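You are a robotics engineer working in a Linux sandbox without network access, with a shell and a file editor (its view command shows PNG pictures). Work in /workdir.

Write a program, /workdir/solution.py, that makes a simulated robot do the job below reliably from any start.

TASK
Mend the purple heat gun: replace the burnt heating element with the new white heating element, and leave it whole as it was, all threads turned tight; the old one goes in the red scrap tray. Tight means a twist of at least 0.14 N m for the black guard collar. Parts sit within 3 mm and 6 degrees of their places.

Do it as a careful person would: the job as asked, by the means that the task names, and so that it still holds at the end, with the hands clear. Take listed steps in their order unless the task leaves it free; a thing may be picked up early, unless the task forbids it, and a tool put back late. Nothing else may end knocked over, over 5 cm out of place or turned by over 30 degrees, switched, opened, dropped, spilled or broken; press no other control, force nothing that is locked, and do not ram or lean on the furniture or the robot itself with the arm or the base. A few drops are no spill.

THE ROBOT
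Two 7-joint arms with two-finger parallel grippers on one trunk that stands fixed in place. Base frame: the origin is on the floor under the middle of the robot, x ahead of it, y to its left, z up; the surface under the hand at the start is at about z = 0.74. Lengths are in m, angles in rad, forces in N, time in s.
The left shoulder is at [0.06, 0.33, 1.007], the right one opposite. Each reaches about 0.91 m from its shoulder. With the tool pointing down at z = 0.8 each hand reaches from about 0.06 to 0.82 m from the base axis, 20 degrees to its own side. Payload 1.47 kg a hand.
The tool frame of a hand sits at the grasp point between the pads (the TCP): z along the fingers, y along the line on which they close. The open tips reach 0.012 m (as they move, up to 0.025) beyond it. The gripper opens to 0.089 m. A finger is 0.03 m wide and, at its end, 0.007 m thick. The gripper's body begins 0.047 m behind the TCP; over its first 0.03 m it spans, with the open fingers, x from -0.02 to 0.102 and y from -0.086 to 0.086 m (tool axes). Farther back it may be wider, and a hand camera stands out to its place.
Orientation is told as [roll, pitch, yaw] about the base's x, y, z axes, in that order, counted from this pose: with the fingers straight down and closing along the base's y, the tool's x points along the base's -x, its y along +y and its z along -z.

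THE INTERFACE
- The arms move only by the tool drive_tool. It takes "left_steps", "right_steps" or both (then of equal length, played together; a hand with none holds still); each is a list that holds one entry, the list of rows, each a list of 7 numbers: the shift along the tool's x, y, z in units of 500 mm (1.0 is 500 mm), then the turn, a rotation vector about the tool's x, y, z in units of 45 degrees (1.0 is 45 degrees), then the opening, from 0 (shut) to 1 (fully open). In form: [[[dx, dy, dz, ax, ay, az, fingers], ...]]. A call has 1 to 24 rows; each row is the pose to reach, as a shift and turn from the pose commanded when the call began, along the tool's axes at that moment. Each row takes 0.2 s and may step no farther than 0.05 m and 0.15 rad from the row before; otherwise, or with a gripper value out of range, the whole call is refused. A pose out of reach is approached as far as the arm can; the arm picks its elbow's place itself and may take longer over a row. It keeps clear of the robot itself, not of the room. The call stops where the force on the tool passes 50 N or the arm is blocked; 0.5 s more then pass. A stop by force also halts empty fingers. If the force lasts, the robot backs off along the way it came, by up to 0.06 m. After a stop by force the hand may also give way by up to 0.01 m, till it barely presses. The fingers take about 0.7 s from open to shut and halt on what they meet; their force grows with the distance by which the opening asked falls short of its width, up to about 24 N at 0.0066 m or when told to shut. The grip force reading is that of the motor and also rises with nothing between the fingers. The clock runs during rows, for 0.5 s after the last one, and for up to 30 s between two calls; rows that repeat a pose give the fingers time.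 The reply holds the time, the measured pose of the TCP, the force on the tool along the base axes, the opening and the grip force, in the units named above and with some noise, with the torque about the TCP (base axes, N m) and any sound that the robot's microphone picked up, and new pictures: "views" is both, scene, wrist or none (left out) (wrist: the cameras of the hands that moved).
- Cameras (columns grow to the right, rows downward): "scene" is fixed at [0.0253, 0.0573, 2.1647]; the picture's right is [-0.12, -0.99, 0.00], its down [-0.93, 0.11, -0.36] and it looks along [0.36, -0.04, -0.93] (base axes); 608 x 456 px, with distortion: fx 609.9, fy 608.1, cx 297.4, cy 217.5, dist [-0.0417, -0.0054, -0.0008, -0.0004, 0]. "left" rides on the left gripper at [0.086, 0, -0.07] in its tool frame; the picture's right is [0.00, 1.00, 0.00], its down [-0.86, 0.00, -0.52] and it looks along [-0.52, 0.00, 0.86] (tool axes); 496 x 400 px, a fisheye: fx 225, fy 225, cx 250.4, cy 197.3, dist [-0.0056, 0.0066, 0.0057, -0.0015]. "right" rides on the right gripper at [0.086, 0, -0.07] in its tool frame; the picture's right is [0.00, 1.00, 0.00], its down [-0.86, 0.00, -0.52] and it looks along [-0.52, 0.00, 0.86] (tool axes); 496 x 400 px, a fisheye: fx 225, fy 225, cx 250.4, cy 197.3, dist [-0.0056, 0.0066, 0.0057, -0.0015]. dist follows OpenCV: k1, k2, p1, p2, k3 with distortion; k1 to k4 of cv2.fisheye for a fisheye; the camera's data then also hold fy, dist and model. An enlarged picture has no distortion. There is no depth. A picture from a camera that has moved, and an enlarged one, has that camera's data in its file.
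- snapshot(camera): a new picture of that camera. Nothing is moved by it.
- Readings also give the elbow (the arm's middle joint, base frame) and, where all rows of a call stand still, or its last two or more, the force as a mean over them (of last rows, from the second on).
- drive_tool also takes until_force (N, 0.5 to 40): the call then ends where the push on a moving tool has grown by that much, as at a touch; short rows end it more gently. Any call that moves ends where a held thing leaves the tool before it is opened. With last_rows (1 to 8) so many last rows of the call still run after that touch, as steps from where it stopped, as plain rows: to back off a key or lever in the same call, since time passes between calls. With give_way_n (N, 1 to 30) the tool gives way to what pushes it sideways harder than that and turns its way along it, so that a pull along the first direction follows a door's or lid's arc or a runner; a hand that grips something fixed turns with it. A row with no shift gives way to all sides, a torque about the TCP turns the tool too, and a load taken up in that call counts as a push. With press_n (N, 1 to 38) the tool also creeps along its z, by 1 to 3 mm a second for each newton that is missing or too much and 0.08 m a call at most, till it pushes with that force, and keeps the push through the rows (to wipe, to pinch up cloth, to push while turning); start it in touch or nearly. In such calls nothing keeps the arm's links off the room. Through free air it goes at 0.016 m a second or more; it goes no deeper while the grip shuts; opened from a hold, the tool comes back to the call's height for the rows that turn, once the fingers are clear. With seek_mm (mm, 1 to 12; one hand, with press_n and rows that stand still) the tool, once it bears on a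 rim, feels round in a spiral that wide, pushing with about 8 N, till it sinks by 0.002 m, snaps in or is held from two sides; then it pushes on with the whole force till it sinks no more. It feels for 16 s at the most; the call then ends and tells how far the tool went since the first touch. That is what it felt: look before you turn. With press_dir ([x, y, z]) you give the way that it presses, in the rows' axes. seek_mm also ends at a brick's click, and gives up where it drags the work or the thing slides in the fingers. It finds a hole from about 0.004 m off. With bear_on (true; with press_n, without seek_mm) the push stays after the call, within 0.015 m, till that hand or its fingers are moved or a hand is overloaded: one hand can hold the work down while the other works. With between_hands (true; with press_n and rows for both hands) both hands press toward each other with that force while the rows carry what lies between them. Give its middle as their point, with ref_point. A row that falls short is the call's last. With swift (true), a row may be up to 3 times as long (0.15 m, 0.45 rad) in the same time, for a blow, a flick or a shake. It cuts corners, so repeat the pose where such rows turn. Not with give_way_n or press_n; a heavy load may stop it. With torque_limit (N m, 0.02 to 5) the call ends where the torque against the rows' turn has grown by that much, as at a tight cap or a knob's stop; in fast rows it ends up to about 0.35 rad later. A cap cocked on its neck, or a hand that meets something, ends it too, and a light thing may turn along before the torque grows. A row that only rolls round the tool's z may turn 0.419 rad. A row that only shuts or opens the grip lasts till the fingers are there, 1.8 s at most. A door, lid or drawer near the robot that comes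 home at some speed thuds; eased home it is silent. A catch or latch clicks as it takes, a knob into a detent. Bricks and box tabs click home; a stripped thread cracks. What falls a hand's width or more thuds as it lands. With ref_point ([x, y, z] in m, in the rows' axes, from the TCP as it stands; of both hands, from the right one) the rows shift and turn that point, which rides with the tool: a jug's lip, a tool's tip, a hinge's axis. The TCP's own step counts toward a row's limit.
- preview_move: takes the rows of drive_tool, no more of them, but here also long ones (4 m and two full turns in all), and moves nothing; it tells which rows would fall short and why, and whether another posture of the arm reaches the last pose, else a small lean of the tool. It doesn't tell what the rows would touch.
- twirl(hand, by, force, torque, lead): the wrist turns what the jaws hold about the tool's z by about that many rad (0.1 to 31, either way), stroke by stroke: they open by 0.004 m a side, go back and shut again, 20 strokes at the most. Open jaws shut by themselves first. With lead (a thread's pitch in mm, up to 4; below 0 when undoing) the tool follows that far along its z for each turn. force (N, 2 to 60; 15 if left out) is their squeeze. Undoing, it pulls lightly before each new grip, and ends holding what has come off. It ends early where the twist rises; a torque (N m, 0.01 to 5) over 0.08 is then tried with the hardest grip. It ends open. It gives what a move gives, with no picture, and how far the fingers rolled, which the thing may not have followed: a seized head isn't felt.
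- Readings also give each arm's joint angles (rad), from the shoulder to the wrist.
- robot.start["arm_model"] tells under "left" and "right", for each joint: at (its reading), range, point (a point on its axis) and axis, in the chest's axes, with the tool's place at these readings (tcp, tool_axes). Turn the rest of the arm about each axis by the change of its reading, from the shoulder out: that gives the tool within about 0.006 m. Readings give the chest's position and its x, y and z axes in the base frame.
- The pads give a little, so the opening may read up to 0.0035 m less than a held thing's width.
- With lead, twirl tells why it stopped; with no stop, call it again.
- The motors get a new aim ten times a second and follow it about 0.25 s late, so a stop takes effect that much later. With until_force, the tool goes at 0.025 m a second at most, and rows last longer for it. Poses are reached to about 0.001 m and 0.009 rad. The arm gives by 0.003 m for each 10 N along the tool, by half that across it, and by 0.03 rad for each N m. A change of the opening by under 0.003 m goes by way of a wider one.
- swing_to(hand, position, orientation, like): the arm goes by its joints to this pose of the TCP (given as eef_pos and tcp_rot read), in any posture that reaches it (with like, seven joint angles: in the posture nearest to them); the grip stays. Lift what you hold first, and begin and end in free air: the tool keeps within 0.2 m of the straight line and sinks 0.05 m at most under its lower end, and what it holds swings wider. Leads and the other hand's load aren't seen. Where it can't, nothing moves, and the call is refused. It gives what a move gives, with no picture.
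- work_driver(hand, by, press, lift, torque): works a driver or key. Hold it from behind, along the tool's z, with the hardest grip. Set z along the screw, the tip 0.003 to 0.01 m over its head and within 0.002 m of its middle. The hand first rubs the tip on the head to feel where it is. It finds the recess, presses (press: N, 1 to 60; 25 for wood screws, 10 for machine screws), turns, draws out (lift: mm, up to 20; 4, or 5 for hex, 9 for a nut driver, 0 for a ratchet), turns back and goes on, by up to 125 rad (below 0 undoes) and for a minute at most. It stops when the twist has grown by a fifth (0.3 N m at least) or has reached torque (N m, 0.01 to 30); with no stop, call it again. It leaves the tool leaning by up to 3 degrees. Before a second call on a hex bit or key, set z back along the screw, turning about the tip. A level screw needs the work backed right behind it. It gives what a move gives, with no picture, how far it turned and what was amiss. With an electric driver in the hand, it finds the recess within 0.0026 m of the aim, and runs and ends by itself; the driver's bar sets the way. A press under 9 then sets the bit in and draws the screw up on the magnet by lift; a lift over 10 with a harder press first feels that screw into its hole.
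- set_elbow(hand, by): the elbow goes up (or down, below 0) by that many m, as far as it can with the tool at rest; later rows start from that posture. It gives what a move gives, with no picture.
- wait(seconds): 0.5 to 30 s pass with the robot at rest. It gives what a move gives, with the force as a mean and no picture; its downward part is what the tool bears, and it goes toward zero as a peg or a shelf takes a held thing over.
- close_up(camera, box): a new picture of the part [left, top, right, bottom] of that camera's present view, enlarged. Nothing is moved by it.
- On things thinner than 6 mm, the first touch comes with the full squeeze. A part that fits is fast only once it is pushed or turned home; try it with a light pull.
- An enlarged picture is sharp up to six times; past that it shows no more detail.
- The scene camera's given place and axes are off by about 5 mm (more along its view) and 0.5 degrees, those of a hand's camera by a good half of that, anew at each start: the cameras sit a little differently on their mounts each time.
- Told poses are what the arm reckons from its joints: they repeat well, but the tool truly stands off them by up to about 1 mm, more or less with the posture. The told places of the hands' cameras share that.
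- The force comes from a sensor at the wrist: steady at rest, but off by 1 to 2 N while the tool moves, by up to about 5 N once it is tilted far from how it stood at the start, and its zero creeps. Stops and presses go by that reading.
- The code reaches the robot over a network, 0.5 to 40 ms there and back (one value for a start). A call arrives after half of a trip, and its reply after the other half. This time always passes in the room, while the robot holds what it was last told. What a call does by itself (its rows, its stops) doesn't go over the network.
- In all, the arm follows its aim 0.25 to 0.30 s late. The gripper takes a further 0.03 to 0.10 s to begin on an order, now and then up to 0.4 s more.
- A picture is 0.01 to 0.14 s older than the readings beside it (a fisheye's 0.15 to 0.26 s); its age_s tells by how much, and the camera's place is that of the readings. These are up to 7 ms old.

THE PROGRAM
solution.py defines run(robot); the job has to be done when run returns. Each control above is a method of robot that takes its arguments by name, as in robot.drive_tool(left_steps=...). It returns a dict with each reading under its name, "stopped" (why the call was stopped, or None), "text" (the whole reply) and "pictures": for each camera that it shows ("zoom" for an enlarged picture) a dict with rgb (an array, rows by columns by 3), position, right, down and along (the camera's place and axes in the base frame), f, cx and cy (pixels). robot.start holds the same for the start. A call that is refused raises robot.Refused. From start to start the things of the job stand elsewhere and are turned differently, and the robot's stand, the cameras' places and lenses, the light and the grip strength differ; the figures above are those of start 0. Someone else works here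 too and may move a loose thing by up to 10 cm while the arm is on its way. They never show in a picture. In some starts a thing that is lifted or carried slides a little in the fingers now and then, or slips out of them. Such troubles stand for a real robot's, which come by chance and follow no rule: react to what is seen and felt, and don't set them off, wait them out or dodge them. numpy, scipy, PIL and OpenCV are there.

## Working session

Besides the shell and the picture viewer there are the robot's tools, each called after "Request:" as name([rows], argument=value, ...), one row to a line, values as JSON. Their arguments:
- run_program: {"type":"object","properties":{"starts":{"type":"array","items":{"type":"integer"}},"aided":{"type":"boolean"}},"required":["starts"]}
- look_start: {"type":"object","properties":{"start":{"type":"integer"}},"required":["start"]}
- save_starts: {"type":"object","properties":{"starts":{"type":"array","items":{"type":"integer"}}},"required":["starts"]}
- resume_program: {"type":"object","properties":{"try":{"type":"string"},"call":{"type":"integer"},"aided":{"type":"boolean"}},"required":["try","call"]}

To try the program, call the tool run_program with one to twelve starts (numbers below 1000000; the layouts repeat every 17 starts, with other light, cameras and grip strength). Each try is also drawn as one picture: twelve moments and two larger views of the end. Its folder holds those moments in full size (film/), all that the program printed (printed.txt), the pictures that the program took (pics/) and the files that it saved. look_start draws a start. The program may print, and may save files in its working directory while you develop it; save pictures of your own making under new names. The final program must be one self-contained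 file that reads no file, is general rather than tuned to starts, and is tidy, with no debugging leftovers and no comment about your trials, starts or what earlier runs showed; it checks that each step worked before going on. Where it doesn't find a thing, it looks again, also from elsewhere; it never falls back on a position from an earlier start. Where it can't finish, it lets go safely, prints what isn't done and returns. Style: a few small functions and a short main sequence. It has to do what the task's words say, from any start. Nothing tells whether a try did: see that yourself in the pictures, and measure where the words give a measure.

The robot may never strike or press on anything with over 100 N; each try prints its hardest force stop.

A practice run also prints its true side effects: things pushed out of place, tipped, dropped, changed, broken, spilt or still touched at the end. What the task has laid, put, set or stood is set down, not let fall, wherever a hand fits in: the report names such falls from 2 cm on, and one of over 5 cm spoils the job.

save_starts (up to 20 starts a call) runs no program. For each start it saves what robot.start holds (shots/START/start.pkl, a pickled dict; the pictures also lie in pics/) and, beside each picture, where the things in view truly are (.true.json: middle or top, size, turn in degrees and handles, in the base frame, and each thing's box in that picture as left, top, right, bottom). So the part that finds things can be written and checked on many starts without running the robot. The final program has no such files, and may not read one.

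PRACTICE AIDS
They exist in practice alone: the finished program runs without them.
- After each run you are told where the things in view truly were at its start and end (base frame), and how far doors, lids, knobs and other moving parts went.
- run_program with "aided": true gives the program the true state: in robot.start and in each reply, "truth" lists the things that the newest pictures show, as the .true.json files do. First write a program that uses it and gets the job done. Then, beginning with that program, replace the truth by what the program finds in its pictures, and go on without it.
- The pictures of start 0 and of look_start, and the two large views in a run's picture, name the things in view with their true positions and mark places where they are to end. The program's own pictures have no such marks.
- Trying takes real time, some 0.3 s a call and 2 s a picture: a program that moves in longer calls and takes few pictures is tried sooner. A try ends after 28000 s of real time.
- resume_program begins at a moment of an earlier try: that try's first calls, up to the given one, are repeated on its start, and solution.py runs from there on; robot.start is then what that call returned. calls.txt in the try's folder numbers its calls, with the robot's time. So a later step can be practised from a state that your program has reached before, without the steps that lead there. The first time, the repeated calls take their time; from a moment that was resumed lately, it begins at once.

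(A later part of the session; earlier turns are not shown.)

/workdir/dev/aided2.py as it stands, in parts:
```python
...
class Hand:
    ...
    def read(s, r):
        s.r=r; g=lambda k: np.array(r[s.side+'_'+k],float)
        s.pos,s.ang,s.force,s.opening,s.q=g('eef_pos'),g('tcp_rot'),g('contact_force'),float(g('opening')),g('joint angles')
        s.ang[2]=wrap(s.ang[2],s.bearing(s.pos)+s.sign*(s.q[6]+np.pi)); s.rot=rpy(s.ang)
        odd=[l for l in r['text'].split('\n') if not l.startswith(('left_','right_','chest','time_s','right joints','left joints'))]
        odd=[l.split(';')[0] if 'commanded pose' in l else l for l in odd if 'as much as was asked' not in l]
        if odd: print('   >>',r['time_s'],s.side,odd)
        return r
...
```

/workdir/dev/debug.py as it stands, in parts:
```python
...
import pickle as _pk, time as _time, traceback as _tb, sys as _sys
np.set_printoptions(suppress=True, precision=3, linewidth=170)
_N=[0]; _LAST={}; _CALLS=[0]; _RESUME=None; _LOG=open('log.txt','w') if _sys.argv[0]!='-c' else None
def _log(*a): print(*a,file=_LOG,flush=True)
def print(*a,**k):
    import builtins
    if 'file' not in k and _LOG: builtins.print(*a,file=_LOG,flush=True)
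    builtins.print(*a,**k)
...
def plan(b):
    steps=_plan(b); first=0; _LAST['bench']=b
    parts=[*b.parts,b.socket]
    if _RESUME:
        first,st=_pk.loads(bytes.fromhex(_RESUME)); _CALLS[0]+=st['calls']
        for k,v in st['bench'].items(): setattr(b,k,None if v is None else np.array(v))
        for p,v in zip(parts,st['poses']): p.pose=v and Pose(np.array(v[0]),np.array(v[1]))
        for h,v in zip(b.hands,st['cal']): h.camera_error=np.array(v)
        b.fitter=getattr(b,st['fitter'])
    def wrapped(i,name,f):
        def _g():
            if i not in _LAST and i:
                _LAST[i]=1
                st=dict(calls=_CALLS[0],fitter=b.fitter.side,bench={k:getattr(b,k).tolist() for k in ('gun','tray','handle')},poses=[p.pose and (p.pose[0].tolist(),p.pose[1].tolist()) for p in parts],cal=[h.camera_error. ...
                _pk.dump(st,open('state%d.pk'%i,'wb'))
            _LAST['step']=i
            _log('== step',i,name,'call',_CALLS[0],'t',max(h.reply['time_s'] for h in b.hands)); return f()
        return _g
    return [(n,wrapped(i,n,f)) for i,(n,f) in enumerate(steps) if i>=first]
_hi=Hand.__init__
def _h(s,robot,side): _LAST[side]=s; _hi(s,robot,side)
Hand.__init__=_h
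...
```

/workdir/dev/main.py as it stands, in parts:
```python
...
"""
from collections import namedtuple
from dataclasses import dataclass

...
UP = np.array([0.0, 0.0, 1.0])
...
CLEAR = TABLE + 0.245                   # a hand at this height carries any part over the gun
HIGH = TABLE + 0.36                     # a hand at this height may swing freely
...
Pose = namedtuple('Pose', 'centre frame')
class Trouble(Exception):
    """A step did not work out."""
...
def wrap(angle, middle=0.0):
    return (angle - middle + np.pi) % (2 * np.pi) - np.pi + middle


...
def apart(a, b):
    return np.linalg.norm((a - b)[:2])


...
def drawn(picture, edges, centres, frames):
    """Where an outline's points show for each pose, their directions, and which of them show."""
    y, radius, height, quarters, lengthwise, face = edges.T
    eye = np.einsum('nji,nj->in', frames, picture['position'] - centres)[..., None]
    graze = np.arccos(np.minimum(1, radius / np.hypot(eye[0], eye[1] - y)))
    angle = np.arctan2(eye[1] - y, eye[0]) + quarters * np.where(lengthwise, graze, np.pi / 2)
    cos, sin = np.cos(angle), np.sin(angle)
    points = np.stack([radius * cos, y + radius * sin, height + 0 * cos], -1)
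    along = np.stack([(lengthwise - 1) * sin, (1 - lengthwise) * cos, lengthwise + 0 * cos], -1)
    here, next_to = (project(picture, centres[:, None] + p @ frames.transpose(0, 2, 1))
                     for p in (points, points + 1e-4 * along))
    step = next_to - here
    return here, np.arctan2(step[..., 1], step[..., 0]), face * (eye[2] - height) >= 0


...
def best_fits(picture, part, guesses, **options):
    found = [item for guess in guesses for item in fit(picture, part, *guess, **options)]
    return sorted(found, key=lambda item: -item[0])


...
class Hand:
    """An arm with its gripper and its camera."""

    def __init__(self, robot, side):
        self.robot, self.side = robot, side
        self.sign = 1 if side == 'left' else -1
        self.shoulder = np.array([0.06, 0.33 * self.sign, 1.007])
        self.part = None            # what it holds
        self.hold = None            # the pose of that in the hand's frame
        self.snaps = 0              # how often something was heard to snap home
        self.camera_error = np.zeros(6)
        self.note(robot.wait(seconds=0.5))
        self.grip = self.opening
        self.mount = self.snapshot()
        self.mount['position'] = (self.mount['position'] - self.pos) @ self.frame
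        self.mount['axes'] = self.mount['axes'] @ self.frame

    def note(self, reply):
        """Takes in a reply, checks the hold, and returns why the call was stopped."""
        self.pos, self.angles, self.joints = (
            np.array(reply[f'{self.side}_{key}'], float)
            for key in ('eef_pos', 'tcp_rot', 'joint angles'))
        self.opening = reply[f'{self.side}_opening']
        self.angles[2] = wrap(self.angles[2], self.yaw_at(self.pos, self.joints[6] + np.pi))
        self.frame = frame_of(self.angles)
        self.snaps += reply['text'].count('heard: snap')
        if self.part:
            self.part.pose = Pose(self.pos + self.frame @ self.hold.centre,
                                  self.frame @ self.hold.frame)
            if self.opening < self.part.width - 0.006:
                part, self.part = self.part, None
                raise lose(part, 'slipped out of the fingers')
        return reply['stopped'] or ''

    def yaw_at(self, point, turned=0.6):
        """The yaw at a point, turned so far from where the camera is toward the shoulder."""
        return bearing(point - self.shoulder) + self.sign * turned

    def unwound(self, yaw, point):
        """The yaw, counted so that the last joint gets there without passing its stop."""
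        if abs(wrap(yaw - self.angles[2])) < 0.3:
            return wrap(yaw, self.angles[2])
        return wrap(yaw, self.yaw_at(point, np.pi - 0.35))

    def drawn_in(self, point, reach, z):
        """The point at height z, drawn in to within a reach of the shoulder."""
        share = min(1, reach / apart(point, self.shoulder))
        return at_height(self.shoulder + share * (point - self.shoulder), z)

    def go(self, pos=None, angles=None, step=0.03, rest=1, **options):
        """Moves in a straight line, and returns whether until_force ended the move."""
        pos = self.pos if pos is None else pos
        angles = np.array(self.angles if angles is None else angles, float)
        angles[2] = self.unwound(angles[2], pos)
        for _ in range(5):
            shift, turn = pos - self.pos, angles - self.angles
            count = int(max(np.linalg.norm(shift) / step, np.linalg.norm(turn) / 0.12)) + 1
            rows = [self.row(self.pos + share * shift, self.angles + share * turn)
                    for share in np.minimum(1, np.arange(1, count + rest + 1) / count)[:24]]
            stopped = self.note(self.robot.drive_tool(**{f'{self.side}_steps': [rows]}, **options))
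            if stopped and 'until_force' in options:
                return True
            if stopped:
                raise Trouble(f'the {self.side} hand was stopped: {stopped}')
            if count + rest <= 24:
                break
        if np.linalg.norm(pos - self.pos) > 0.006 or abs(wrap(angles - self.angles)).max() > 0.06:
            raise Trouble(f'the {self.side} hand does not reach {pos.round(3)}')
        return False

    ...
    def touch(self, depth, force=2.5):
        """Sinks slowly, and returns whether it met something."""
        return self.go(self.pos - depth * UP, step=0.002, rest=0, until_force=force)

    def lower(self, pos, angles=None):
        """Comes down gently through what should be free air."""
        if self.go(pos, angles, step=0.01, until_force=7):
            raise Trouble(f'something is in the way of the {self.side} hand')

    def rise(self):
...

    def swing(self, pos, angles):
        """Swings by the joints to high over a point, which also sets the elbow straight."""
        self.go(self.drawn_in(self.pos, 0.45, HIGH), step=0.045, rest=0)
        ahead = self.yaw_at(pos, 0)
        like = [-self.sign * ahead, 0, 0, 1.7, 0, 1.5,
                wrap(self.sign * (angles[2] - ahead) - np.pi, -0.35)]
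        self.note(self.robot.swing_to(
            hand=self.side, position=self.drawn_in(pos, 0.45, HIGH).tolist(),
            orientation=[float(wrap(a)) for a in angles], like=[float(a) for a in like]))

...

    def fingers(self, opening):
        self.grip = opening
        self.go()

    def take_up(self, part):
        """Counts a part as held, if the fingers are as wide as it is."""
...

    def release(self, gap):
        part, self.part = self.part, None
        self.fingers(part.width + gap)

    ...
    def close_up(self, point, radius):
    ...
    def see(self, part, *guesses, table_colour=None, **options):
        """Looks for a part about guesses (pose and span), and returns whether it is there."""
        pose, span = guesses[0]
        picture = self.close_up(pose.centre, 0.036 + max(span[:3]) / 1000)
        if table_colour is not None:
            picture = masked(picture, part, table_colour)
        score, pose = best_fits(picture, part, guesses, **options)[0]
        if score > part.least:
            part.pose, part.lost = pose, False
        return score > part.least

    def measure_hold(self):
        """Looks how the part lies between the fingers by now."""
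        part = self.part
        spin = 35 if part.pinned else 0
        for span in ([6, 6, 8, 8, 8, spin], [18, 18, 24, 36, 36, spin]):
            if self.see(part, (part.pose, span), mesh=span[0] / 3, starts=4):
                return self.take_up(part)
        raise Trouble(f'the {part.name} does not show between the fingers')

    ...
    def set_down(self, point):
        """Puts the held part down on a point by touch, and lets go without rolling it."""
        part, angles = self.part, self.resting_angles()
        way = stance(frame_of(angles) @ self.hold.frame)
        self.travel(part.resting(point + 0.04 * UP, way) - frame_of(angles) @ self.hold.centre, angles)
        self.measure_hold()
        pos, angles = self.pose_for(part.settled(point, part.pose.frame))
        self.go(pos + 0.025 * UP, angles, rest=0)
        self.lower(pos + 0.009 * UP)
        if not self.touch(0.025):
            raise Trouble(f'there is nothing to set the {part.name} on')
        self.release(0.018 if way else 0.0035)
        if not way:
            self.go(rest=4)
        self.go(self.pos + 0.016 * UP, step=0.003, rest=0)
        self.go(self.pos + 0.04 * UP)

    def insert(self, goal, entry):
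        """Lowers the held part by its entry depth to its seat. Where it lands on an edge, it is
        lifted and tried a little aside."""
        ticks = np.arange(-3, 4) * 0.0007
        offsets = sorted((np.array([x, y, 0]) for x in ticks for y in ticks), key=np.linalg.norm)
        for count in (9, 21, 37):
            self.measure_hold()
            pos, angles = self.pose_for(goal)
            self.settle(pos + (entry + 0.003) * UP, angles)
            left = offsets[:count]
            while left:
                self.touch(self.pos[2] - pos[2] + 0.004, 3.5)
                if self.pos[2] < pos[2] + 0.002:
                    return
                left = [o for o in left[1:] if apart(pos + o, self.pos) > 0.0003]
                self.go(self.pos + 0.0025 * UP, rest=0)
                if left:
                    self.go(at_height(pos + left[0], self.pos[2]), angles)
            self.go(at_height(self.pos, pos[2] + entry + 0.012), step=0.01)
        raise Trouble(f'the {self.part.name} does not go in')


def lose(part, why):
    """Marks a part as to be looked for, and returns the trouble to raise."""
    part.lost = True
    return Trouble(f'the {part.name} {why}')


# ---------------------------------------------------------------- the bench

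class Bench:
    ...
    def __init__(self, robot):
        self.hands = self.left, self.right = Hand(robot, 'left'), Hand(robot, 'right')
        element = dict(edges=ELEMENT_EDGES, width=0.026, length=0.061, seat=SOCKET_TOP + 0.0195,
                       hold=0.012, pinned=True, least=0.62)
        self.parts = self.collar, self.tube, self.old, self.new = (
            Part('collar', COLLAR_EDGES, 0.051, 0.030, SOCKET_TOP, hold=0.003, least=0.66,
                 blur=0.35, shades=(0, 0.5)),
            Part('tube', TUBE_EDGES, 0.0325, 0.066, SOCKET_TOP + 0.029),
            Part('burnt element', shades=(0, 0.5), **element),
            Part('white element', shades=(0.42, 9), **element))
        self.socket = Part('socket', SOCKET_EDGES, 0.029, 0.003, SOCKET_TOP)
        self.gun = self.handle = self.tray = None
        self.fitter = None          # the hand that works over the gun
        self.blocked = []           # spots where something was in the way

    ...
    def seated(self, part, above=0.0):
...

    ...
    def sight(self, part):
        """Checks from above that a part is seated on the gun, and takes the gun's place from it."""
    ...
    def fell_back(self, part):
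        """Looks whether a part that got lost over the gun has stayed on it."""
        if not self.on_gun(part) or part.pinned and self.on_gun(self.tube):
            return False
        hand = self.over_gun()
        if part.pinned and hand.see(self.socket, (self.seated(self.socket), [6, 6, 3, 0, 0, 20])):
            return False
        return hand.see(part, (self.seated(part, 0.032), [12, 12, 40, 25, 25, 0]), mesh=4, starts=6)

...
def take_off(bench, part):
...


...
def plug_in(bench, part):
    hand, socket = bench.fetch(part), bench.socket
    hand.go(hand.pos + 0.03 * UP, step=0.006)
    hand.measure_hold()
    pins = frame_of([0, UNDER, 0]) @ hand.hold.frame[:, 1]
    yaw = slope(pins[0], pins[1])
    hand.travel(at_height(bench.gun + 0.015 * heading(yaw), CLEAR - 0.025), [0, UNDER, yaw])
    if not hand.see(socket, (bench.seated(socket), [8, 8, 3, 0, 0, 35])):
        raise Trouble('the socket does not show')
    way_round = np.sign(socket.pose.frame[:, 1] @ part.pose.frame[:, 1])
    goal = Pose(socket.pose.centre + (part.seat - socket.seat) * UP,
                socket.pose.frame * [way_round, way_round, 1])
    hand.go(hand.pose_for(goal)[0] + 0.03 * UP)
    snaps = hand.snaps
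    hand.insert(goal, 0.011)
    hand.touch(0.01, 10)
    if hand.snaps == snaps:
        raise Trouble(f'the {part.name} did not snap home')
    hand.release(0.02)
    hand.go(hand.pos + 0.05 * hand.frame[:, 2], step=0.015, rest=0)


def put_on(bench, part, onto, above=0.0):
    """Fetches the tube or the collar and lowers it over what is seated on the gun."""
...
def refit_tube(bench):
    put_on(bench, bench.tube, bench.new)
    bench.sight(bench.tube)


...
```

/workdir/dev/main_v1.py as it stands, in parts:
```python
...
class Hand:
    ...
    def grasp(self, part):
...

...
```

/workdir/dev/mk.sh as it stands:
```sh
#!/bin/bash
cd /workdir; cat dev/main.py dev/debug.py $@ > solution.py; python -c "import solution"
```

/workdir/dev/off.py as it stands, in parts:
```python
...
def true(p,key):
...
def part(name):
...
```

```bash
cd /workdir && cp dev/main.py dev/main_v2.py && python - <<'P'
p='/workdir/dev/main.py'; s=open(p).read()
def rep(a,b):
    global s
    assert s.count(a)==1,(s.count(a),a)
    s=s.replace(a,b)
rep("from collections import namedtuple\n","import re\nfrom collections import namedtuple\n")
rep("""    return here, np.arctan2(step[..., 1], step[..., 0]), face * (eye[2] - height) >= 0
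""","""    shows = face * (eye[2] - height) >= 0.2 * abs(face) * np.hypot(eye[0], eye[1])
    return here, np.arctan2(step[..., 1], step[..., 0]), shows
""")
rep("""    def __init__(self, robot, side):
        self.robot, self.side = robot, side
""","""    def __init__(self, robot, side, sounds):
        self.robot, self.side = robot, side
        self.sounds = sounds        # the snaps and pops of the socket that were heard so far
""")
rep("        self.snaps = 0              # how often something was heard to snap home\n","")
rep("""        self.snaps += reply['text'].count('heard: snap')
""","""        self.load = -reply[f'{self.side}_contact_force'][2]
        self.sounds += re.findall(r'\\b(?:snap|pop)\\b', reply['text'])
""")
rep("""    def yaw_at(self, point, turned=0.6):
""","""    def latched(self):
        return self.sounds[-1:] == ['snap']

    def yaw_at(self, point, turned=0.6):
""")
rep("""        if np.linalg.norm(pos - self.pos) > 0.006 or abs(wrap(angles - self.angles)).max() > 0.06:
            raise""","""        short = np.linalg.norm(pos - self.pos) > 0.006 or abs(angles - self.angles).max() > 0.06
        if short and rest:
            raise""")
a=s.index("    def swing(self, pos, angles):"); b=s.index("    def fingers(self, opening):")
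s=s[:a]+'''    def swing(self, pos, yaw):
        """Swings by the joints to high over a point, which also sets the elbow straight. Where
        the arm finds no way for that, it goes there in a straight line."""
        self.go(self.drawn_in(self.pos, 0.45, HIGH), step=0.045, rest=0)
        ahead, pos = self.yaw_at(pos, 0), self.drawn_in(pos, 0.45, HIGH)
        like = np.array([-self.sign * ahead, 0, 0, 1.7, 0, 1.5,
                         wrap(self.sign * (yaw - ahead) - np.pi, -0.35)])
        try:
            self.note(self.robot.swing_to(hand=self.side, position=pos.tolist(),
                                          orientation=[0, 0, float(wrap(yaw))], like=like.tolist()))
        except self.robot.Refused:
            self.go(pos, [0, 0, yaw], step=0.04, rest=0)

    def travel(self, pos, angles):
        """Goes up, across and down to a pose."""
        self.rise()
        turn = abs(self.unwound(angles[2], pos) - self.angles[2])
        if turn > 1.8 or abs(self.joints[2]) > 0.7 or apart(pos, self.pos) > 0.46:
            self.swing(pos, angles[2])
        self.go(self.drawn_in(pos, 0.67, max(CLEAR, pos[2])), angles, step=0.04)
        if pos[2] < CLEAR - 0.1:
            self.go(self.drawn_in(pos, 0.69, CLEAR - 0.085), rest=0)
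        if pos[2] < CLEAR:
            self.lower(pos, angles)

    def home(self):
        spot = np.array([0.32, 0.42 * self.sign, HIGH])
        if np.linalg.norm(self.pos - spot) > 0.02:
            self.rise()
            self.swing(spot, self.yaw_at(spot))

'''+s[b:]
rep("""    def release(self, gap):
""","""    def grasp(self, part, pos):
        \"\"\"Comes down round a part and lifts it, unless the gun's weight comes up with it.\"\"\"
        part.lost = True
        self.lower(pos)
        load = self.load
        self.fingers(0)
        self.take_up(part)
        part.lost = False
        for lift in (0.007, 0.015):
            self.go(pos + lift * UP, step=0.007, rest=2)
            if self.load > load + 3:
                self.go(pos, step=0.003)
                self.release(0.018)
                raise Trouble(f'the {part.name} sticks')

    def release(self, gap):
""")
rep("""                part.lost = True
                hand.lower(pos)
                hand.fingers(0)
                hand.take_up(part)
                part.lost = False
""","""                hand.grasp(part, pos)
""")
rep("""        self.go(pos + 0.025 * UP, angles, rest=0)
        self.lower(pos + 0.009 * UP)
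        if not self.touch(0.025):""","""        self.lower(pos + 0.02 * UP, angles)
        if not self.touch(0.036):""")
rep("""        for count in (9, 21, 37):""","""        slack = 0.006 if self.part.pinned else 0.002
        for count in (9, 25):""")
rep("""                if self.pos[2] < pos[2] + 0.002:
""","""                if self.pos[2] < pos[2] + slack or self.part.pinned and self.latched():
""")
rep("""        self.hands = self.left, self.right = Hand(robot, 'left'), Hand(robot, 'right')
""","""        sounds = []
        self.left, self.right = Hand(robot, 'left', sounds), Hand(robot, 'right', sounds)
        self.hands = self.left, self.right
""")
rep("""        if part.pinned and hand.see(self.socket, (self.seated(self.socket), [6, 6, 3, 0, 0, 20])):
            return False
        return hand.see(""","""        if part.pinned:
            return (not hand.see(self.socket, (self.seated(self.socket), [6, 6, 3, 0, 0, 20]))
                    and hand.see(part, (self.seated(part), [8, 8, 0, 0, 0, 0])))
        return hand.see(""")
rep("""    snaps = hand.snaps
    hand.insert(goal, 0.011)
    hand.touch(0.01, 10)
    if hand.snaps == snaps:
        raise Trouble(f'the {part.name} did not snap home')
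    hand.release(0.02)
    hand.go(hand.pos + 0.05 * hand.frame[:, 2], step=0.015, rest=0)
""","""    hand.insert(goal, 0.011)
    hand.touch(0.01, 10)
    if hand.latched():
        hand.release(0.02)
        hand.go(hand.pos + 0.05 * hand.frame[:, 2], step=0.015, rest=0)
    if not hand.latched():
        raise Trouble(f'the {part.name} has not snapped home')
""")
rep("""    put_on(bench, bench.tube, bench.new)
    bench.sight(bench.tube)
""","""    if not bench.fitter.latched():
        take_off(bench, bench.tube)
        plug_in(bench, bench.new)
    put_on(bench, bench.tube, bench.new)
    if not bench.sight(bench.tube).latched():
        raise Trouble('the element has come loose')
""")
open(p,'w').write(s)

p='/workdir/dev/debug.py'; s=open(p).read()
rep("def _h(s,robot,side): _LAST[side]=s; _hi(s,robot,side)","def _h(s,robot,side,snd): _LAST[side]=s; _hi(s,robot,side,snd)")
rep("        b.fitter=getattr(b,st['fitter'])\n","        b.fitter=getattr(b,st['fitter'])\n        if first>5: b.left.sounds.append('snap')\n")
rep("np.set_printoptions(","import warnings; warnings.simplefilter('ignore')\nnp.set_printoptions(")
s+='''_gr=Hand.grasp
def _g2(s,part,pos):
    try: _gr(s,part,pos)
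    finally: _log('   grasp',s.side[0],part.name,pos.round(4).tolist(),'open',s.opening,'load',s.load)
Hand.grasp=_g2
'''
open(p,'w').write(s)
P
dev/mk.sh
cat > dev/re1.py <<'P'
from off import *
import glob
for f in sorted(glob.glob('/workdir/runs/017_start*/*.pkl')):
    p=load(f)
    if 'spy' in p['who'] and 'tube' not in f: continue
    if 'calibrate' in p['who']: continue
    pt=part(p['tag']); G=[(Pose(*g),s) for g,s in p['guesses']]
    key={'collar':'black guard','tube':'steel','burnt element':'burnt','white element':'white','socket':'?'}[p['tag']]
    T=true(p,key)
    def show(o): return '%.2f %s'%(o[0],((o[1].centre-T['centre'])*1000).round(1) if T else '')
    line='%s %-22s old %s new %s'%(f[14:],p['who'][:22],show((p['out'][0][0],Pose(*p['out'][0][1]))),show(best_fits(p,pt,G,**p['kw'])[0]))
    if 'measure_hold' in p['who']:
        t=time.time(); spin=35*pt.pinned
        o=best_fits(p,pt,[(G[0][0],[8,8,18,12,12,spin])],mesh=2.5,starts=6)[0]; line+=' mid '+show(o)+' %.0fs'%(time.time()-t)
        o=best_fits(p,pt,[(G[0][0],[18,18,24,36,36,spin])],mesh=6,starts=4)[0]; line+=' wide '+show(o)
    print(line)
P
cd dev && python re1.py
```

```text
017_start20/001_tube.pkl find_nozzle<survey     old 1.34 [ 4.7 -1.1 -4. ] new 1.34 [ 4.7 -1.1 -4. ]
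017_start20/019_white.pkl confirm<pick<lay_out   old 1.42 [-0.5  0.2  0.7] new 1.42 [-0.5  0.2  0.7]
017_start20/020_white.pkl measure_hold<set_down< old 1.25 [-0.3  0.5  1.4] new 1.25 [-0.3  0.5  1.4] mid 1.25 [-0.3  0.5  1.4] 1s wide 0.48 [-0.6  8.   0.7]
017_start20/021_tube.pkl sight<unscrew<pick<tak old 1.47 [-0.9 -1.1 -2. ] new 1.47 [-0.9 -1.1 -2. ]
017_start20/022_collar.pkl measure_hold<set_down< old 0.81 [-3.3 -1.3  6.6] new 0.81 [-3.3 -1.3  6.6] mid 1.23 [-0.6 -0.8  0.8] 1s wide 1.23 [-0.5 -0.8  0.8]
017_start20/023_tube.pkl confirm<pick<take_off  old 1.64 [ 0.3 -0.9 -0.1] new 1.64 [ 0.3 -0.9 -0.1]
017_start20/024_tube.pkl measure_hold<set_down< old 1.69 [ 0.4 -0.9  0.4] new 1.69 [ 0.4 -0.9  0.4] mid 1.69 [ 0.3 -0.9  0.4] 1s wide 1.68 [ 0.3 -0.9  0.4]
017_start20/025_burnt.pkl confirm<pick<fetch<scr old 1.02 [-1.5 -0.2 -0. ] new 1.02 [-1.5 -0.2 -0. ]
017_start20/026_burnt.pkl measure_hold<set_down< old 0.98 [ 0.1 -0.9  0.2] new 0.95 [ 0.1 -0.6 -0.3] mid 0.95 [ 0.1 -0.6 -0.3] 1s wide 0.80 [-0.1 -0.3 -0.7]
017_start20/027_burnt.pkl confirm<pick<fetch<scr old 1.19 [-0.2  0.6  1.2] new 1.19 [-0.2  0.6  1.2]
017_start20/028_burnt.pkl measure_hold<set_down< old 0.77 [-0.4  0.   1.1] new 0.77 [-0.4  0.   1.1] mid 0.77 [-0.4  0.   1.1] 1s wide 1.16 [  0.5 -18.6   5.4]
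017_start20/029_burnt.pkl confirm<scrap          old 1.04 [ 0.7 -0.7 -0.5] new 1.04 [ 0.7 -0.7 -0.5]
017_start20/030_white.pkl confirm<pick<fetch<plu old 1.57 [-0.4 -1.6  0.2] new 1.56 [-0.4 -1.7  0.4]
017_start20/031_white.pkl measure_hold<plug_in   old 1.16 [-0.5 -1.  -0.2] new 1.18 [-0.5 -1.1 -0.1] mid 1.18 [-0.5 -1.1 -0.1] 1s wide 1.17 [-0.5 -1.  -0.2]
017_start20/032_socket.pkl plug_in                old 1.77  new 1.77 
017_start20/033_white.pkl measure_hold<insert<pl old 1.26 [-1.1  0.6  0.4] new 1.28 [-0.8  0.5  0.3] mid 1.27 [-0.7  0.4  0.2] 1s wide 1.24 [-0.6  0.4  0.1]
017_start20/034_white.pkl measure_hold<insert<pl old 1.15 [-1.  -0.3  0.3] new 1.12 [-0.8 -0.4  0.2] mid 1.12 [-0.9 -0.4  0.2] 1s wide 1.09 [-0.8 -0.3  0. ]
017_start20/035_white.pkl measure_hold<insert<pl old 1.26 [-0.9 -0.5  0.8] new 1.26 [-0.6 -0.5  0.6] mid 1.25 [-0.7 -0.6  0.6] 1s wide 1.17 [-1.1 -0.7  0.6]
017_start20/036_white.pkl measure_hold<set_down< old 1.21 [-0.  -1.   0.7] new 1.22 [-0.1 -0.8  0.3] mid 1.22 [-0.1 -0.8  0.3] 1s wide 1.21 [-0.1 -0.8  0.4]
017_start20/037_white.pkl confirm<pick<fetch<plu old 1.47 [ 0.3 -1.4  1.3] new 1.52 [ 0.3 -1.4  1.3]
017_start20/038_white.pkl measure_hold<plug_in   old 1.17 [ 0.2 -0.9  0. ] new 1.20 [ 0.2 -0.9 -0. ] mid 1.20 [ 0.2 -0.9  0. ] 1s wide 1.19 [ 0.2 -0.9  0. ]
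017_start20/039_socket.pkl plug_in                old 1.77  new 1.77 
017_start20/040_white.pkl measure_hold<insert<pl old 1.26 [-1.1  0.   0.9] new 1.28 [-0.7  0.   0.7] mid 1.28 [-0.7 -0.   0.7] 1s wide 1.22 [-0.5  0.   0.5]
017_start20/041_white.pkl sight<put_on<refit_tub old 0.85 [-0.3 -1.9 -0.5] new 0.85 [-0.3 -1.9 -0.5]
017_start20/042_tube.pkl confirm<pick<fetch<put old 1.76 [ 0.2 -0.3  0.2] new 1.76 [ 0.2 -0.3  0.2]
017_start20/043_tube.pkl measure_hold<insert<pu old 1.69 [ 0.1 -1.4  0.6] new 1.69 [ 0.1 -1.4  0.6] mid 1.69 [ 0.  -1.5  0.6] 1s wide 1.69 [ 0.1 -1.4  0.6]
017_start20/044_tube.pkl sight<refit_tube       old 1.51 [-0.7 -1.3 -0. ] new 1.51 [-0.7 -1.3 -0. ]
017_start20/045_tube.pkl sight<put_on<refit_col old 1.47 [-0.6 -1.4 -0.1] new 1.47 [-0.6 -1.4 -0.1]
017_start20/046_collar.pkl confirm<pick<fetch<put old 1.28 [-0.6 -0.9  1.1] new 1.28 [-0.6 -0.9  1.1]
017_start20/047_collar.pkl measure_hold<insert<pu old 1.08 [-0.6 -1.3  1.1] new 1.08 [-0.6 -1.3  1.1] mid 1.08 [-0.6 -1.3  1.1] 1s wide 1.08 [-0.5 -1.3  1. ]
017_start20/048_tube.pkl sight<refit_collar     old 1.42 [ 0.2 -0.2 -0.3] new 1.42 [ 0.2 -0.2 -0.3]
017_start20/049_collar.pkl refit_collar           old 0.85 [-0.8 -0.6 -0.9] new 0.85 [-0.8 -0.6 -0.9]
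017_start28/001_tube.pkl find_nozzle<survey     old 1.35 [ 8.3  0.2 -4. ] new 1.35 [ 8.3  0.2 -4. ]
017_start28/023_white.pkl confirm<pick<lay_out   old 1.23 [ 1.1 -0.5  0.7] new 1.23 [ 1.1 -0.5  0.7]
017_start28/024_white.pkl measure_hold<set_down< old 0.94 [ 1.   1.2 -0.3] new 0.94 [ 1.   1.2 -0.3] mid 0.94 [ 1.   1.1 -0.3] 1s wide 0.73 [ 0.9 11.2 -7.2]
017_start28/025_tube.pkl sight<unscrew<pick<tak old 1.59 [ 1.2 -0.2  0.4] new 1.59 [ 1.2 -0.2  0.4]
017_start28/026_collar.pkl measure_hold<set_down< old 1.09 [ 1.1 -0.7  0.4] new 1.09 [ 1.1 -0.7  0.4] mid 1.09 [ 1.1 -0.7  0.4] 1s wide 1.09 [ 1.1 -0.7  0.4]
017_start28/027_tube.pkl confirm<pick<take_off  old 1.63 [ 0.9 -0.4  0.4] new 1.63 [ 0.9 -0.4  0.4]
017_start28/028_tube.pkl measure_hold<set_down< old 1.68 [ 1.7 -0.1 -0.2] new 1.68 [ 1.7 -0.1 -0.2] mid 1.68 [ 1.7 -0.1 -0.2] 1s wide 1.68 [ 1.7 -0.1 -0.2]
017_start28/029_burnt.pkl confirm<pick<fetch<scr old 1.20 [ 0.6 -0.7 -0.5] new 1.20 [ 0.6 -0.7 -0.5]
017_start28/030_burnt.pkl measure_hold<set_down< old 1.04 [ 1.3 -0.1  0.1] new 1.01 [ 1.3  0.  -0.2] mid 1.01 [ 1.3  0.1 -0.3] 1s wide 1.00 [ 1.2  0.2 -0.4]
017_start28/031_burnt.pkl confirm<scrap          old 1.31 [ 1.2 -0.   0.3] new 1.30 [ 1.2 -0.   0.2]
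017_start28/032_white.pkl confirm<pick<fetch<plu old 1.75 [ 1.2 -0.3 -0.2] new 1.74 [ 1.2 -0.3 -0.1]
017_start28/033_white.pkl measure_hold<plug_in   old 1.27 [ 0.5 -0.3  0.8] new 1.24 [ 0.5 -0.3  0.7] mid 1.24 [ 0.5 -0.2  0.7] 1s wide 1.23 [ 0.4 -0.2  0.7]
017_start28/034_socket.pkl plug_in                old 1.86  new 1.86 
017_start28/035_white.pkl measure_hold<insert<pl old 1.34 [ 0.4  0.2 -0.1] new 1.31 [ 0.4  0.2 -0.1] mid 1.30 [ 0.5  0.2 -0.1] 1s wide 1.29 [ 0.3  0.2 -0.1]
017_start28/036_white.pkl sight<put_on<refit_tub old 0.79 [ 0.6 -0.4 -0.5] new 0.79 [ 0.6 -0.4 -0.5]
017_start28/037_tube.pkl confirm<pick<fetch<put old 0.09 [ 54.9 -13.2   5.9] new 0.09 [ 54.9 -13.2   5.9]
017_start28/038_tube.pkl spy<search<pick<fetch< old 1.65 [ -64.5 -118.   -13.8] new 1.12 [1.6 0.2 0.9]
017_start28/039_tube.pkl spy<search<pick<fetch< old 1.44 [-64.6 -96.3 -11.5] new 0.71 [-64.6 -97.  -11.7]
017_start28/040_tube.pkl confirm<pick<fetch<put old 0.33 [ -75.1 -108.2  -15.4] new 0.33 [ -75.1 -108.2  -15.3]
017_start28/041_tube.pkl spy<search<pick<fetch< old 1.13 [ 1.7  0.8 -0.9] new 1.13 [ 1.7  0.8 -0.9]
017_start28/042_tube.pkl spy<search<pick<fetch< old 1.41 [ 2.   0.8 -0.6] new 1.41 [ 2.   0.8 -0.6]
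017_start28/043_tube.pkl confirm<pick<fetch<put old 1.72 [ 1.6 -0.4 -0.4] new 1.72 [ 1.6 -0.4 -0.4]
017_start28/044_tube.pkl measure_hold<insert<pu old 1.68 [ 1.1 -0.6 -0.3] new 1.68 [ 1.1 -0.6 -0.3] mid 1.68 [ 1.1 -0.6 -0.3] 1s wide 1.68 [ 1.1 -0.6 -0.3]
017_start28/045_tube.pkl sight<refit_tube       old 1.65 [ 1.3 -0.2 -0.3] new 1.65 [ 1.3 -0.2 -0.3]
017_start28/046_tube.pkl sight<put_on<refit_col old 1.65 [ 1.4 -0.1 -0.1] new 1.65 [ 1.4 -0.1 -0.1]
017_start28/047_collar.pkl confirm<pick<fetch<put old 1.12 [0.6 0.1 0.6] new 1.12 [0.6 0.1 0.6]
017_start28/048_collar.pkl measure_hold<insert<pu old 1.10 [ 1.1 -0.2  1. ] new 1.10 [ 1.1 -0.2  1. ] mid 1.10 [ 1.1 -0.2  1. ] 1s wide 1.10 [ 1.1 -0.2  1. ]
017_start28/049_tube.pkl sight<refit_collar     old 1.55 [ 0.4 -0.3 -1.7] new 1.55 [ 0.4 -0.3 -1.7]
017_start28/050_collar.pkl refit_collar           old 0.81 [0.8 0.1 0.1] new 0.81 [0.8 0.1 0.1]
```

```bash
cd /workdir && python - <<'P'
p='/workdir/dev/main.py'; s=open(p).read()
a="""        for span in ([6, 6, 8, 8, 8, spin], [18, 18, 24, 36, 36, spin]):
            if self.see(part, (part.pose, span), mesh=span[0] / 3, starts=4):
"""
b="""        for mesh, span in ((2.5, [8, 8, 18, 12, 12, spin]), (4.5, [18, 18, 24, 36, 36, spin])):
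            if self.see(part, (part.pose, span), mesh=mesh, starts=6):
"""
assert a in s; s=s.replace(a,b)
a="picture = self.close_up(pose.centre, 0.036 + max(span[:3]) / 1000)"
b="picture = self.close_up(pose.centre, 0.038 + np.median(span[:3]) / 1000)"
assert a in s; s=s.replace(a,b)
open(p,'w').write(s)
P
dev/mk.sh
```

```text
(no output)
```

Request:
run_program(starts=[23,26,30,33], aided=true)

```text
start 23: the program ran to its end; ended at 205 s after 123 calls; force stops 0; side effects: none; picture: runs/021_start23/film.png
truly, at the start (base frame, m): steel nozzle tube middle [0.545, -0.03, 0.899], turned -90.0 degrees; white heating element middle [0.552, 0.113, 0.753], turned 106.0 degrees; black guard collar middle [0.545, -0.03, 0.87], turned -90.0 degrees; burnt heating element middle [0.545, -0.03, 0.89], turned -90.0 degrees; red scrap tray top [0.535, -0.325, 0.744], turned -90.0 degrees; purple heat gun middle [0.545, -0.087, 0.81], turned -90.0 degrees; spares block middle [0.535, 0.18, 0.749], turned -90.0 degrees
truly, at the end (base frame, m): steel nozzle tube middle [0.545, -0.03, 0.899], turned -90.0 degrees; white heating element middle [0.552, 0.113, 0.753], turned 106.0 degrees; black guard collar middle [0.545, -0.03, 0.87], turned -90.0 degrees; burnt heating element middle [0.545, -0.03, 0.89], turned -90.0 degrees; red scrap tray top [0.535, -0.325, 0.744], turned -90.0 degrees; red scrap tray middle [0.535, -0.325, 0.757], turned -90.0 degrees
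TROUBLE ('something is in the way of the left hand',) lower<grasp<pick<lay_out call 60
Trouble: something is in the way of the left hand
TROUBLE ('something is in the way of the left hand',) lower<grasp<pick<lay_out call 75
Trouble: something is in the way of the left hand
TROUBLE ('something is in the way of the left hand',) lower<grasp<pick<lay_out call 90
Trouble: something is in the way of the left hand
TROUBLE ('something is in the way of the left hand',) lower<grasp<pick<lay_out call 103
Trouble: something is in the way of the left hand
TROUBLE ('something is in the way of the left hand',) lower<grasp<pick<lay_out call 118
Trouble: something is in the way of the left hand
Not done: lay out the white element; unscrew the collar; take off the tube; put the burnt element in the tray; plug in the white element; put the tube back; screw the collar on tight

start 26: the program ran to its end; ended at 1069 s after 586 calls; force stops 0; side effects: none; picture: runs/021_start26/film.png
truly, at the start (base frame, m): steel nozzle tube middle [0.495, 0.07, 0.899], turned -90.0 degrees; white heating element middle [0.517, 0.187, 0.753], turned -107.0 degrees; black guard collar middle [0.495, 0.07, 0.87], turned -90.0 degrees; burnt heating element middle [0.495, 0.07, 0.89], turned -90.0 degrees; red scrap tray top [0.485, -0.225, 0.744], turned -90.0 degrees; spares block middle [0.485, 0.28, 0.749], turned -90.0 degrees; purple heat gun middle [0.495, 0.013, 0.81], turned -90.0 degrees; heat gun leaflet middle [0.674, 0.233, 0.873], turned -92.0 degrees; red scrap tray middle [0.485, -0.225, 0.757], turned -90.0 degrees
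truly, at the end (base frame, m): steel nozzle tube middle [0.495, 0.07, 0.899], turned -95.0 degrees; white heating element middle [0.495, 0.07, 0.89], turned -89.0 degrees; black guard collar middle [0.495, 0.07, 0.87], turned 100.0 degrees; burnt heating element middle [0.485, -0.206, 0.757], turned -180.0 degrees; red scrap tray top [0.485, -0.225, 0.744], turned -90.0 degrees; spares block middle [0.485, 0.28, 0.749], turned -90.0 degrees; red scrap tray middle [0.485, -0.225, 0.757], turned -90.0 degrees
TROUBLE ('the white element does not go in',) insert<plug_in call 294
Trouble: the white element does not go in

start 30: the program ran to its end; ended at 567 s after 291 calls; force stops 0; side effects: none; picture: runs/021_start30/film.png
truly, at the start (base frame, m): steel nozzle tube middle [0.545, -0.03, 0.899], turned -90.0 degrees; white heating element middle [0.605, 0.202, 0.753], turned -14.0 degrees; black guard collar middle [0.545, -0.03, 0.87], turned -90.0 degrees; burnt heating element middle [0.545, -0.03, 0.89], turned -90.0 degrees; red scrap tray top [0.535, -0.325, 0.744], turned -90.0 degrees; purple heat gun middle [0.545, -0.087, 0.81], turned -90.0 degrees; red scrap tray middle [0.535, -0.325, 0.757], turned -90.0 degrees; spares block middle [0.535, 0.18, 0.749], turned -90.0 degrees
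truly, at the end (base frame, m): steel nozzle tube middle [0.545, -0.03, 0.899], turned -80.0 degrees; white heating element middle [0.546, -0.03, 0.89], turned 91.0 degrees; black guard collar middle [0.546, -0.03, 0.87], turned -102.0 degrees; burnt heating element middle [0.53, -0.313, 0.757], turned -180.0 degrees; red scrap tray top [0.535, -0.325, 0.744], turned -90.0 degrees; red scrap tray middle [0.535, -0.325, 0.757], turned -90.0 degrees
TROUBLE ('the white element sticks',) grasp<pick<lay_out call 73
Trouble: the white element sticks
TROUBLE ('the white element sticks',) grasp<pick<lay_out call 89
Trouble: the white element sticks

start 33: the program ran to its end; ended at 613 s after 292 calls; force stops 0; side effects: none; picture: runs/021_start33/film.png
truly, at the start (base frame, m): steel nozzle tube middle [0.645, -0.03, 0.899], turned -90.0 degrees; white heating element middle [0.592, 0.27, 0.753], turned -44.0 degrees; black guard collar middle [0.645, -0.03, 0.87], turned -90.0 degrees; burnt heating element middle [0.645, -0.03, 0.89], turned -90.0 degrees; red scrap tray top [0.635, -0.325, 0.744], turned -90.0 degrees; purple heat gun middle [0.645, -0.087, 0.81], turned -90.0 degrees
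truly, at the end (base frame, m): steel nozzle tube middle [0.472, -0.004, 0.773], turned -95.0 degrees; white heating element middle [0.476, 0.142, 0.753], turned 0.0 degrees; black guard collar middle [0.475, -0.25, 0.755], turned 94.0 degrees; burnt heating element middle [0.633, -0.317, 0.757], turned -180.0 degrees; red scrap tray top [0.635, -0.325, 0.744], turned -90.0 degrees
TROUBLE ('the collar slipped out of the fingers',) lose<rise<travel<set_down<put_aside<take_off call 87
Trouble: the collar slipped out of the fingers
TROUBLE ('something is in the way of the right hand',) lower<grasp<pick<fetch<plug_in call 208
Trouble: something is in the way of the right hand
TROUBLE ('something is in the way of the right hand',) lower<grasp<pick<fetch<plug_in call 227
Trouble: something is in the way of the right hand
TROUBLE ('something is in the way of the right hand',) lower<grasp<pick<fetch<plug_in call 248
Trouble: something is in the way of the right hand
TROUBLE ('something is in the way of the right hand',) lower<grasp<pick<fetch<plug_in call 267
Trouble: something is in the way of the right hand
TROUBLE ('something is in the way of the right hand',) lower<grasp<pick<fetch<plug_in call 287
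Trouble: something is in the way of the right hand
Not done: plug in the white element; put the tube back; screw the collar on tight
```

```bash
cd /workdir; cut -c1-215 runs/021_start23/log.txt | grep -v "patch\|calibrate" | sed -n 1,32p; echo ------; cut -c1-215 runs/021_start30/log.txt | grep -v "patch\|calibrate" | sed -n 5,42p
```

```text
== step 0 find the heat gun and the tray call 4 t 2.0
   travel r [ 0.448 -0.05   1.1  ] [0.   0.   0.23] 5s [ 1.2  0.  -0.6  1.6  0.   1.5 -2.7] find_nozzle<survey
001 t7 r tube 1.44 [0.5486, -0.0325, 0.895] d[10.6 47.5 -4. ] [-0.  0.  0.] err [ 3.6 -2.5 -4. ] tilt 0 yaw -90.0 | 1s find_nozzle<survey
   cal left [ 0.544 -0.03   0.932] [-1.9  3.3  1.1] [ 0.07  0.07 -0.07]
   cal right [ 0.545 -0.031  0.932] [ 1.7 -0.   0.9] [-0.04  0.25  0.16]
== step 1 lay out the white element call 48 t 64.2
   travel l [0.425 0.069 1.025] [ 0.    0.   -0.02] 32s [ 0.3 -0.1  0.3  2.   0.   1.3 -2.6] search<lay_out
014 t71 l white  0.50 [0.5601, 0.1183, 0.7519] d[135.   49.4  -3.1] [15.4  5.   0. ] err [ 8.1  5.3 -1.1] tilt 90 yaw 106.0 | 4s spy<search<lay_out
015 t71 l white  1.29 [0.5498, 0.1152, 0.7538] d[-10.3  -3.1  -1.2] [-163.4   -0.5    0. ] err [-2.2  2.2  0.8] tilt 90 yaw 106.0 | 3s spy<search<lay_out
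   travel l [0.561 0.119 0.821] [0.   0.   0.29] 7s [ 0.2  0.4  0.2  1.9 -0.1  0.8 -2.4] pick<lay_out
016 t86 l white  1.38 [0.551, 0.1131, 0.7538] d[ 1.2 -2.1 -1.2] [-164.    -0.4    1.5] err [-1.   0.1  0.8] tilt 90 yaw 106.0 | 2s confirm<pick<lay_out
TROUBLE ('something is in the way of the left hand',) lower<grasp<pick<lay_out call 60
   grasp l white element [0.5626, 0.1164, 0.7707] open 0.0441 load -0.3
Trouble: something is in the way of the left hand
   travel l [0.551 0.113 1.025] [0.   0.   0.18] 1s [ 0.2  0.2  0.3  1.6 -0.1  1.3 -2.5] search<recover
017 t96 l white  0.95 [0.5501, 0.114, 0.7529] d[-0.9  0.9 -2.1] [-164.    0.    0.] err [-1.9  1.  -0.1] tilt 90 yaw 106.0 | 4s spy<search<recover
018 t96 l white  1.44 [0.55, 0.1143, 0.7531] d[-0.1  0.3 -1.9] [-163.9   -0.1    0. ] err [-2.   1.3  0.1] tilt 90 yaw 106.0 | 3s spy<search<recover
== step 1 lay out the white element call 66 t 96.5
   travel l [0.561 0.118 0.82 ] [0.   0.   0.28] 6s [ 0.2  0.4  0.3  1.9 -0.1  0.8 -2.4] pick<lay_out
019 t110 l white  1.37 [0.5511, 0.1132, 0.7538] d[ 1.2 -1.1 -1.2] [-164.    -0.4    0.7] err [-0.9  0.2  0.8] tilt 90 yaw 106.0 | 2s confirm<pick<lay_out
TROUBLE ('something is in the way of the left hand',) lower<grasp<pick<lay_out call 75
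   grasp l white element [0.5627, 0.1165, 0.7707] open 0.0441 load -0.1
Trouble: something is in the way of the left hand
   travel l [0.551 0.113 1.025] [0.   0.   0.18] 1s [ 0.2  0.2  0.3  1.6 -0.1  1.3 -2.5] search<recover
020 t123 l white  0.95 [0.5498, 0.1143, 0.752] d[-1.4  1.1 -3. ] [-164.5   -0.     0. ] err [-2.2  1.3 -1. ] tilt 90 yaw 106.0 | 4s spy<search<recover
021 t123 l white  1.44 [0.5498, 0.1145, 0.7526] d[ 0.   0.3 -2.4] [-163.8   -0.1    0. ] err [-2.2  1.5 -0.4] tilt 90 yaw 106.0 | 3s spy<search<recover
== step 1 lay out the white element call 81 t 123.3
   travel l [0.561 0.118 0.82 ] [0.   0.   0.28] 6s [ 0.2  0.4  0.3  1.9 -0.2  0.8 -2.4] pick<lay_out
022 t137 l white  1.39 [0.5509, 0.1133, 0.7536] d[ 1.1 -1.2 -1.4] [-163.9   -0.6    0.7] err [-1.1  0.3  0.6] tilt 90 yaw 106.0 | 2s confirm<pick<lay_out
TROUBLE ('something is in the way of the left hand',) lower<grasp<pick<lay_out call 90
   grasp l white element [0.5624, 0.1166, 0.7705] open 0.0445 load -0.5
Trouble: something is in the way of the left hand
------
   cal right [ 0.544 -0.029  0.931] [-0.5 -1.4  2.5] [-0.05 -0.03  0.08]
== step 1 lay out the white element call 50 t 66.2
   travel l [0.424 0.071 1.025] [ 0.    0.   -0.02] 32s [ 0.3 -0.1  0.3  2.   0.   1.3 -2.6] search<lay_out
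014 t73 l white  0.30 [0.5588, 0.0531, 0.7538] d[134.9 -18.   -1.2] [93.6 -1.7  0. ] err [ -46.2 -148.9    0.8] tilt 90 yaw -14.0 | 4s spy<search<lay_out
015 t73 l white  0.13 [0.565, 0.0338, 0.7524] d[  6.2 -19.3  -2.6] [-97.7  -0.2   0. ] err [ -40.  -168.2   -0.6] tilt 90 yaw -14.0 | 3s spy<search<lay_out
   travel l [0.384 0.12  1.025] [0.   0.   0.02] 8s [ 0.3 -0.3  0.3  2.2  0.1  1.3 -2.6] search<lay_out
016 t80 l white  0.23 [0.5189, 0.12, 0.7546] d[135.   -0.   -0.4] [-91.6   5.    0. ] err [-86.1 -82.    1.6] tilt 90 yaw -14.0 | 4s spy<search<lay_out
   travel l [0.604 0.12  1.025] [0.   0.   0.23] 6s [ 0.2  0.4  0.2  1.4 -0.1  1.4 -2.5] search<lay_out
017 t86 l white  0.65 [0.6053, 0.2039, 0.7511] d[ 1.4 83.9 -3.9] [75.6 -3.3  0. ] err [ 0.3  1.9 -1.9] tilt 90 yaw -14.0 | 4s spy<search<lay_out
018 t86 l white  1.20 [0.6044, 0.203, 0.7542] d[-0.9 -0.8 -0.8] [76.1 -0.6  0. ] err [-0.6  1.   1.2] tilt 90 yaw -14.0 | 3s spy<search<lay_out
   travel l [0.602 0.191 0.821] [0.   0.   1.33] 8s [ 0.2  0.5  0.1  1.8 -0.   0.8 -1.5] pick<lay_out
019 t102 l white  1.10 [0.6053, 0.2013, 0.7546] d[ 0.9 -1.8 -0.4] [76.2  0.4  4.1] err [ 0.3 -0.7  1.6] tilt 90 yaw -14.0 | 2s confirm<pick<lay_out
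TROUBLE ('the white element sticks',) grasp<pick<lay_out call 73
   grasp l white element [0.6025, 0.1896, 0.7717] open 0.0435 load -0.1
Trouble: the white element sticks
== step 1 lay out the white element call 76 t 118.7
   travel l [0.601 0.188 0.821] [0.   0.   1.33] 6s [ 0.2  0.5  0.1  1.8 -0.1  0.8 -1.5] pick<lay_out
020 t126 l white  1.08 [0.598, 0.2007, 0.7547] d[-5.6  1.1 -0.3] [76.5  0.1 34.1] err [-0.  -0.3  1.7] tilt 90 yaw -14.0 | 2s confirm<pick<lay_out
TROUBLE ('the white element sticks',) grasp<pick<lay_out call 89
   grasp l white element [0.5952, 0.189, 0.7717] open 0.0445 load 0.3
Trouble: the white element sticks
== step 1 lay out the white element call 92 t 142.7
   travel l [0.595 0.188 0.822] [0.   0.   1.34] 6s [ 0.2  0.5  0.1  1.9 -0.   0.8 -1.5] pick<lay_out
021 t150 l white  1.10 [0.5981, 0.1995, 0.754] d[ 0.4 -0.3 -1. ] [76.8  0.2 34.9] err [ 0.1 -0.5  1. ] tilt 90 yaw -13.0 | 2s confirm<pick<lay_out
   grasp l white element [0.5954, 0.1878, 0.771] open 0.0253 load 1.1
   travel l [0.378 0.068 0.809] [0.28 0.   1.57] 11s [ 0.4  0.2  0.3  2.2  0.1  0.9 -1. ] set_down<put_aside<lay_out
022 t172 l white  0.85 [0.3727, 0.0809, 0.7924] d[-0.1  0.2  0.1] [ 0.3  0.  12.7] err [ 0.7 -0.1  1.4] tilt 90 yaw 0.0 | 1s measure_hold<set_down<put_aside<lay_out
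   aim [0.3786, 0.0678, 0.7692] [ 0.281 -0.006  1.572]
   touch True l [0.3794, 0.0678, 0.7701] open 0.0253 set_down<put_aside<lay_out
== step 2 unscrew the collar call 119 t 188.3
   travel r [ 0.544 -0.029  0.985] [ 0.    0.   -0.04] 125s [ 0.3  0.4  0.3  1.6 -0.1  1.3 -2.5] over_gun<sight<unscrew<pick<take_off
023 t195 r tube 1.59 [0.5446, -0.0296, 0.8994] d[ 0.6 -0.8  0.4] [-0.  0.  0.] err [-0.4  0.4  0.4] tilt 0 yaw -90.0 | 0s sight<unscrew<pick<take_off
   >> 260.1 right ['fingers rolled: -12.915', 'strokes: 5', 'stopped: it has come off its thread and is still held'] twirl<unscrew<pick<take_off
   travel r [ 0.374 -0.12   0.816] [ 0.   0.  -0.2] 10s [-0.  -0.   0.6  2.6  0.   0.6 -2.4] set_down<put_aside<take_off
024 t270 r collar 1.19 [0.3743, -0.1186, 0.794] d[-0.5  0.9 -0.5] [ 1.   0.1 -0. ] err [-0.7  1.4 -0. ] tilt 2 yaw -98.0 | 1s measure_hold<set_down<put_aside<take_off
   aim [0.3749, -0.1209, 0.7766] [-0.017 -0.002 -0.199]
   touch True r [0.3755, -0.1212, 0.7772] open 0.0521 set_down<put_aside<take_off
== step 3 take off the tube call 141 t 284.1
```

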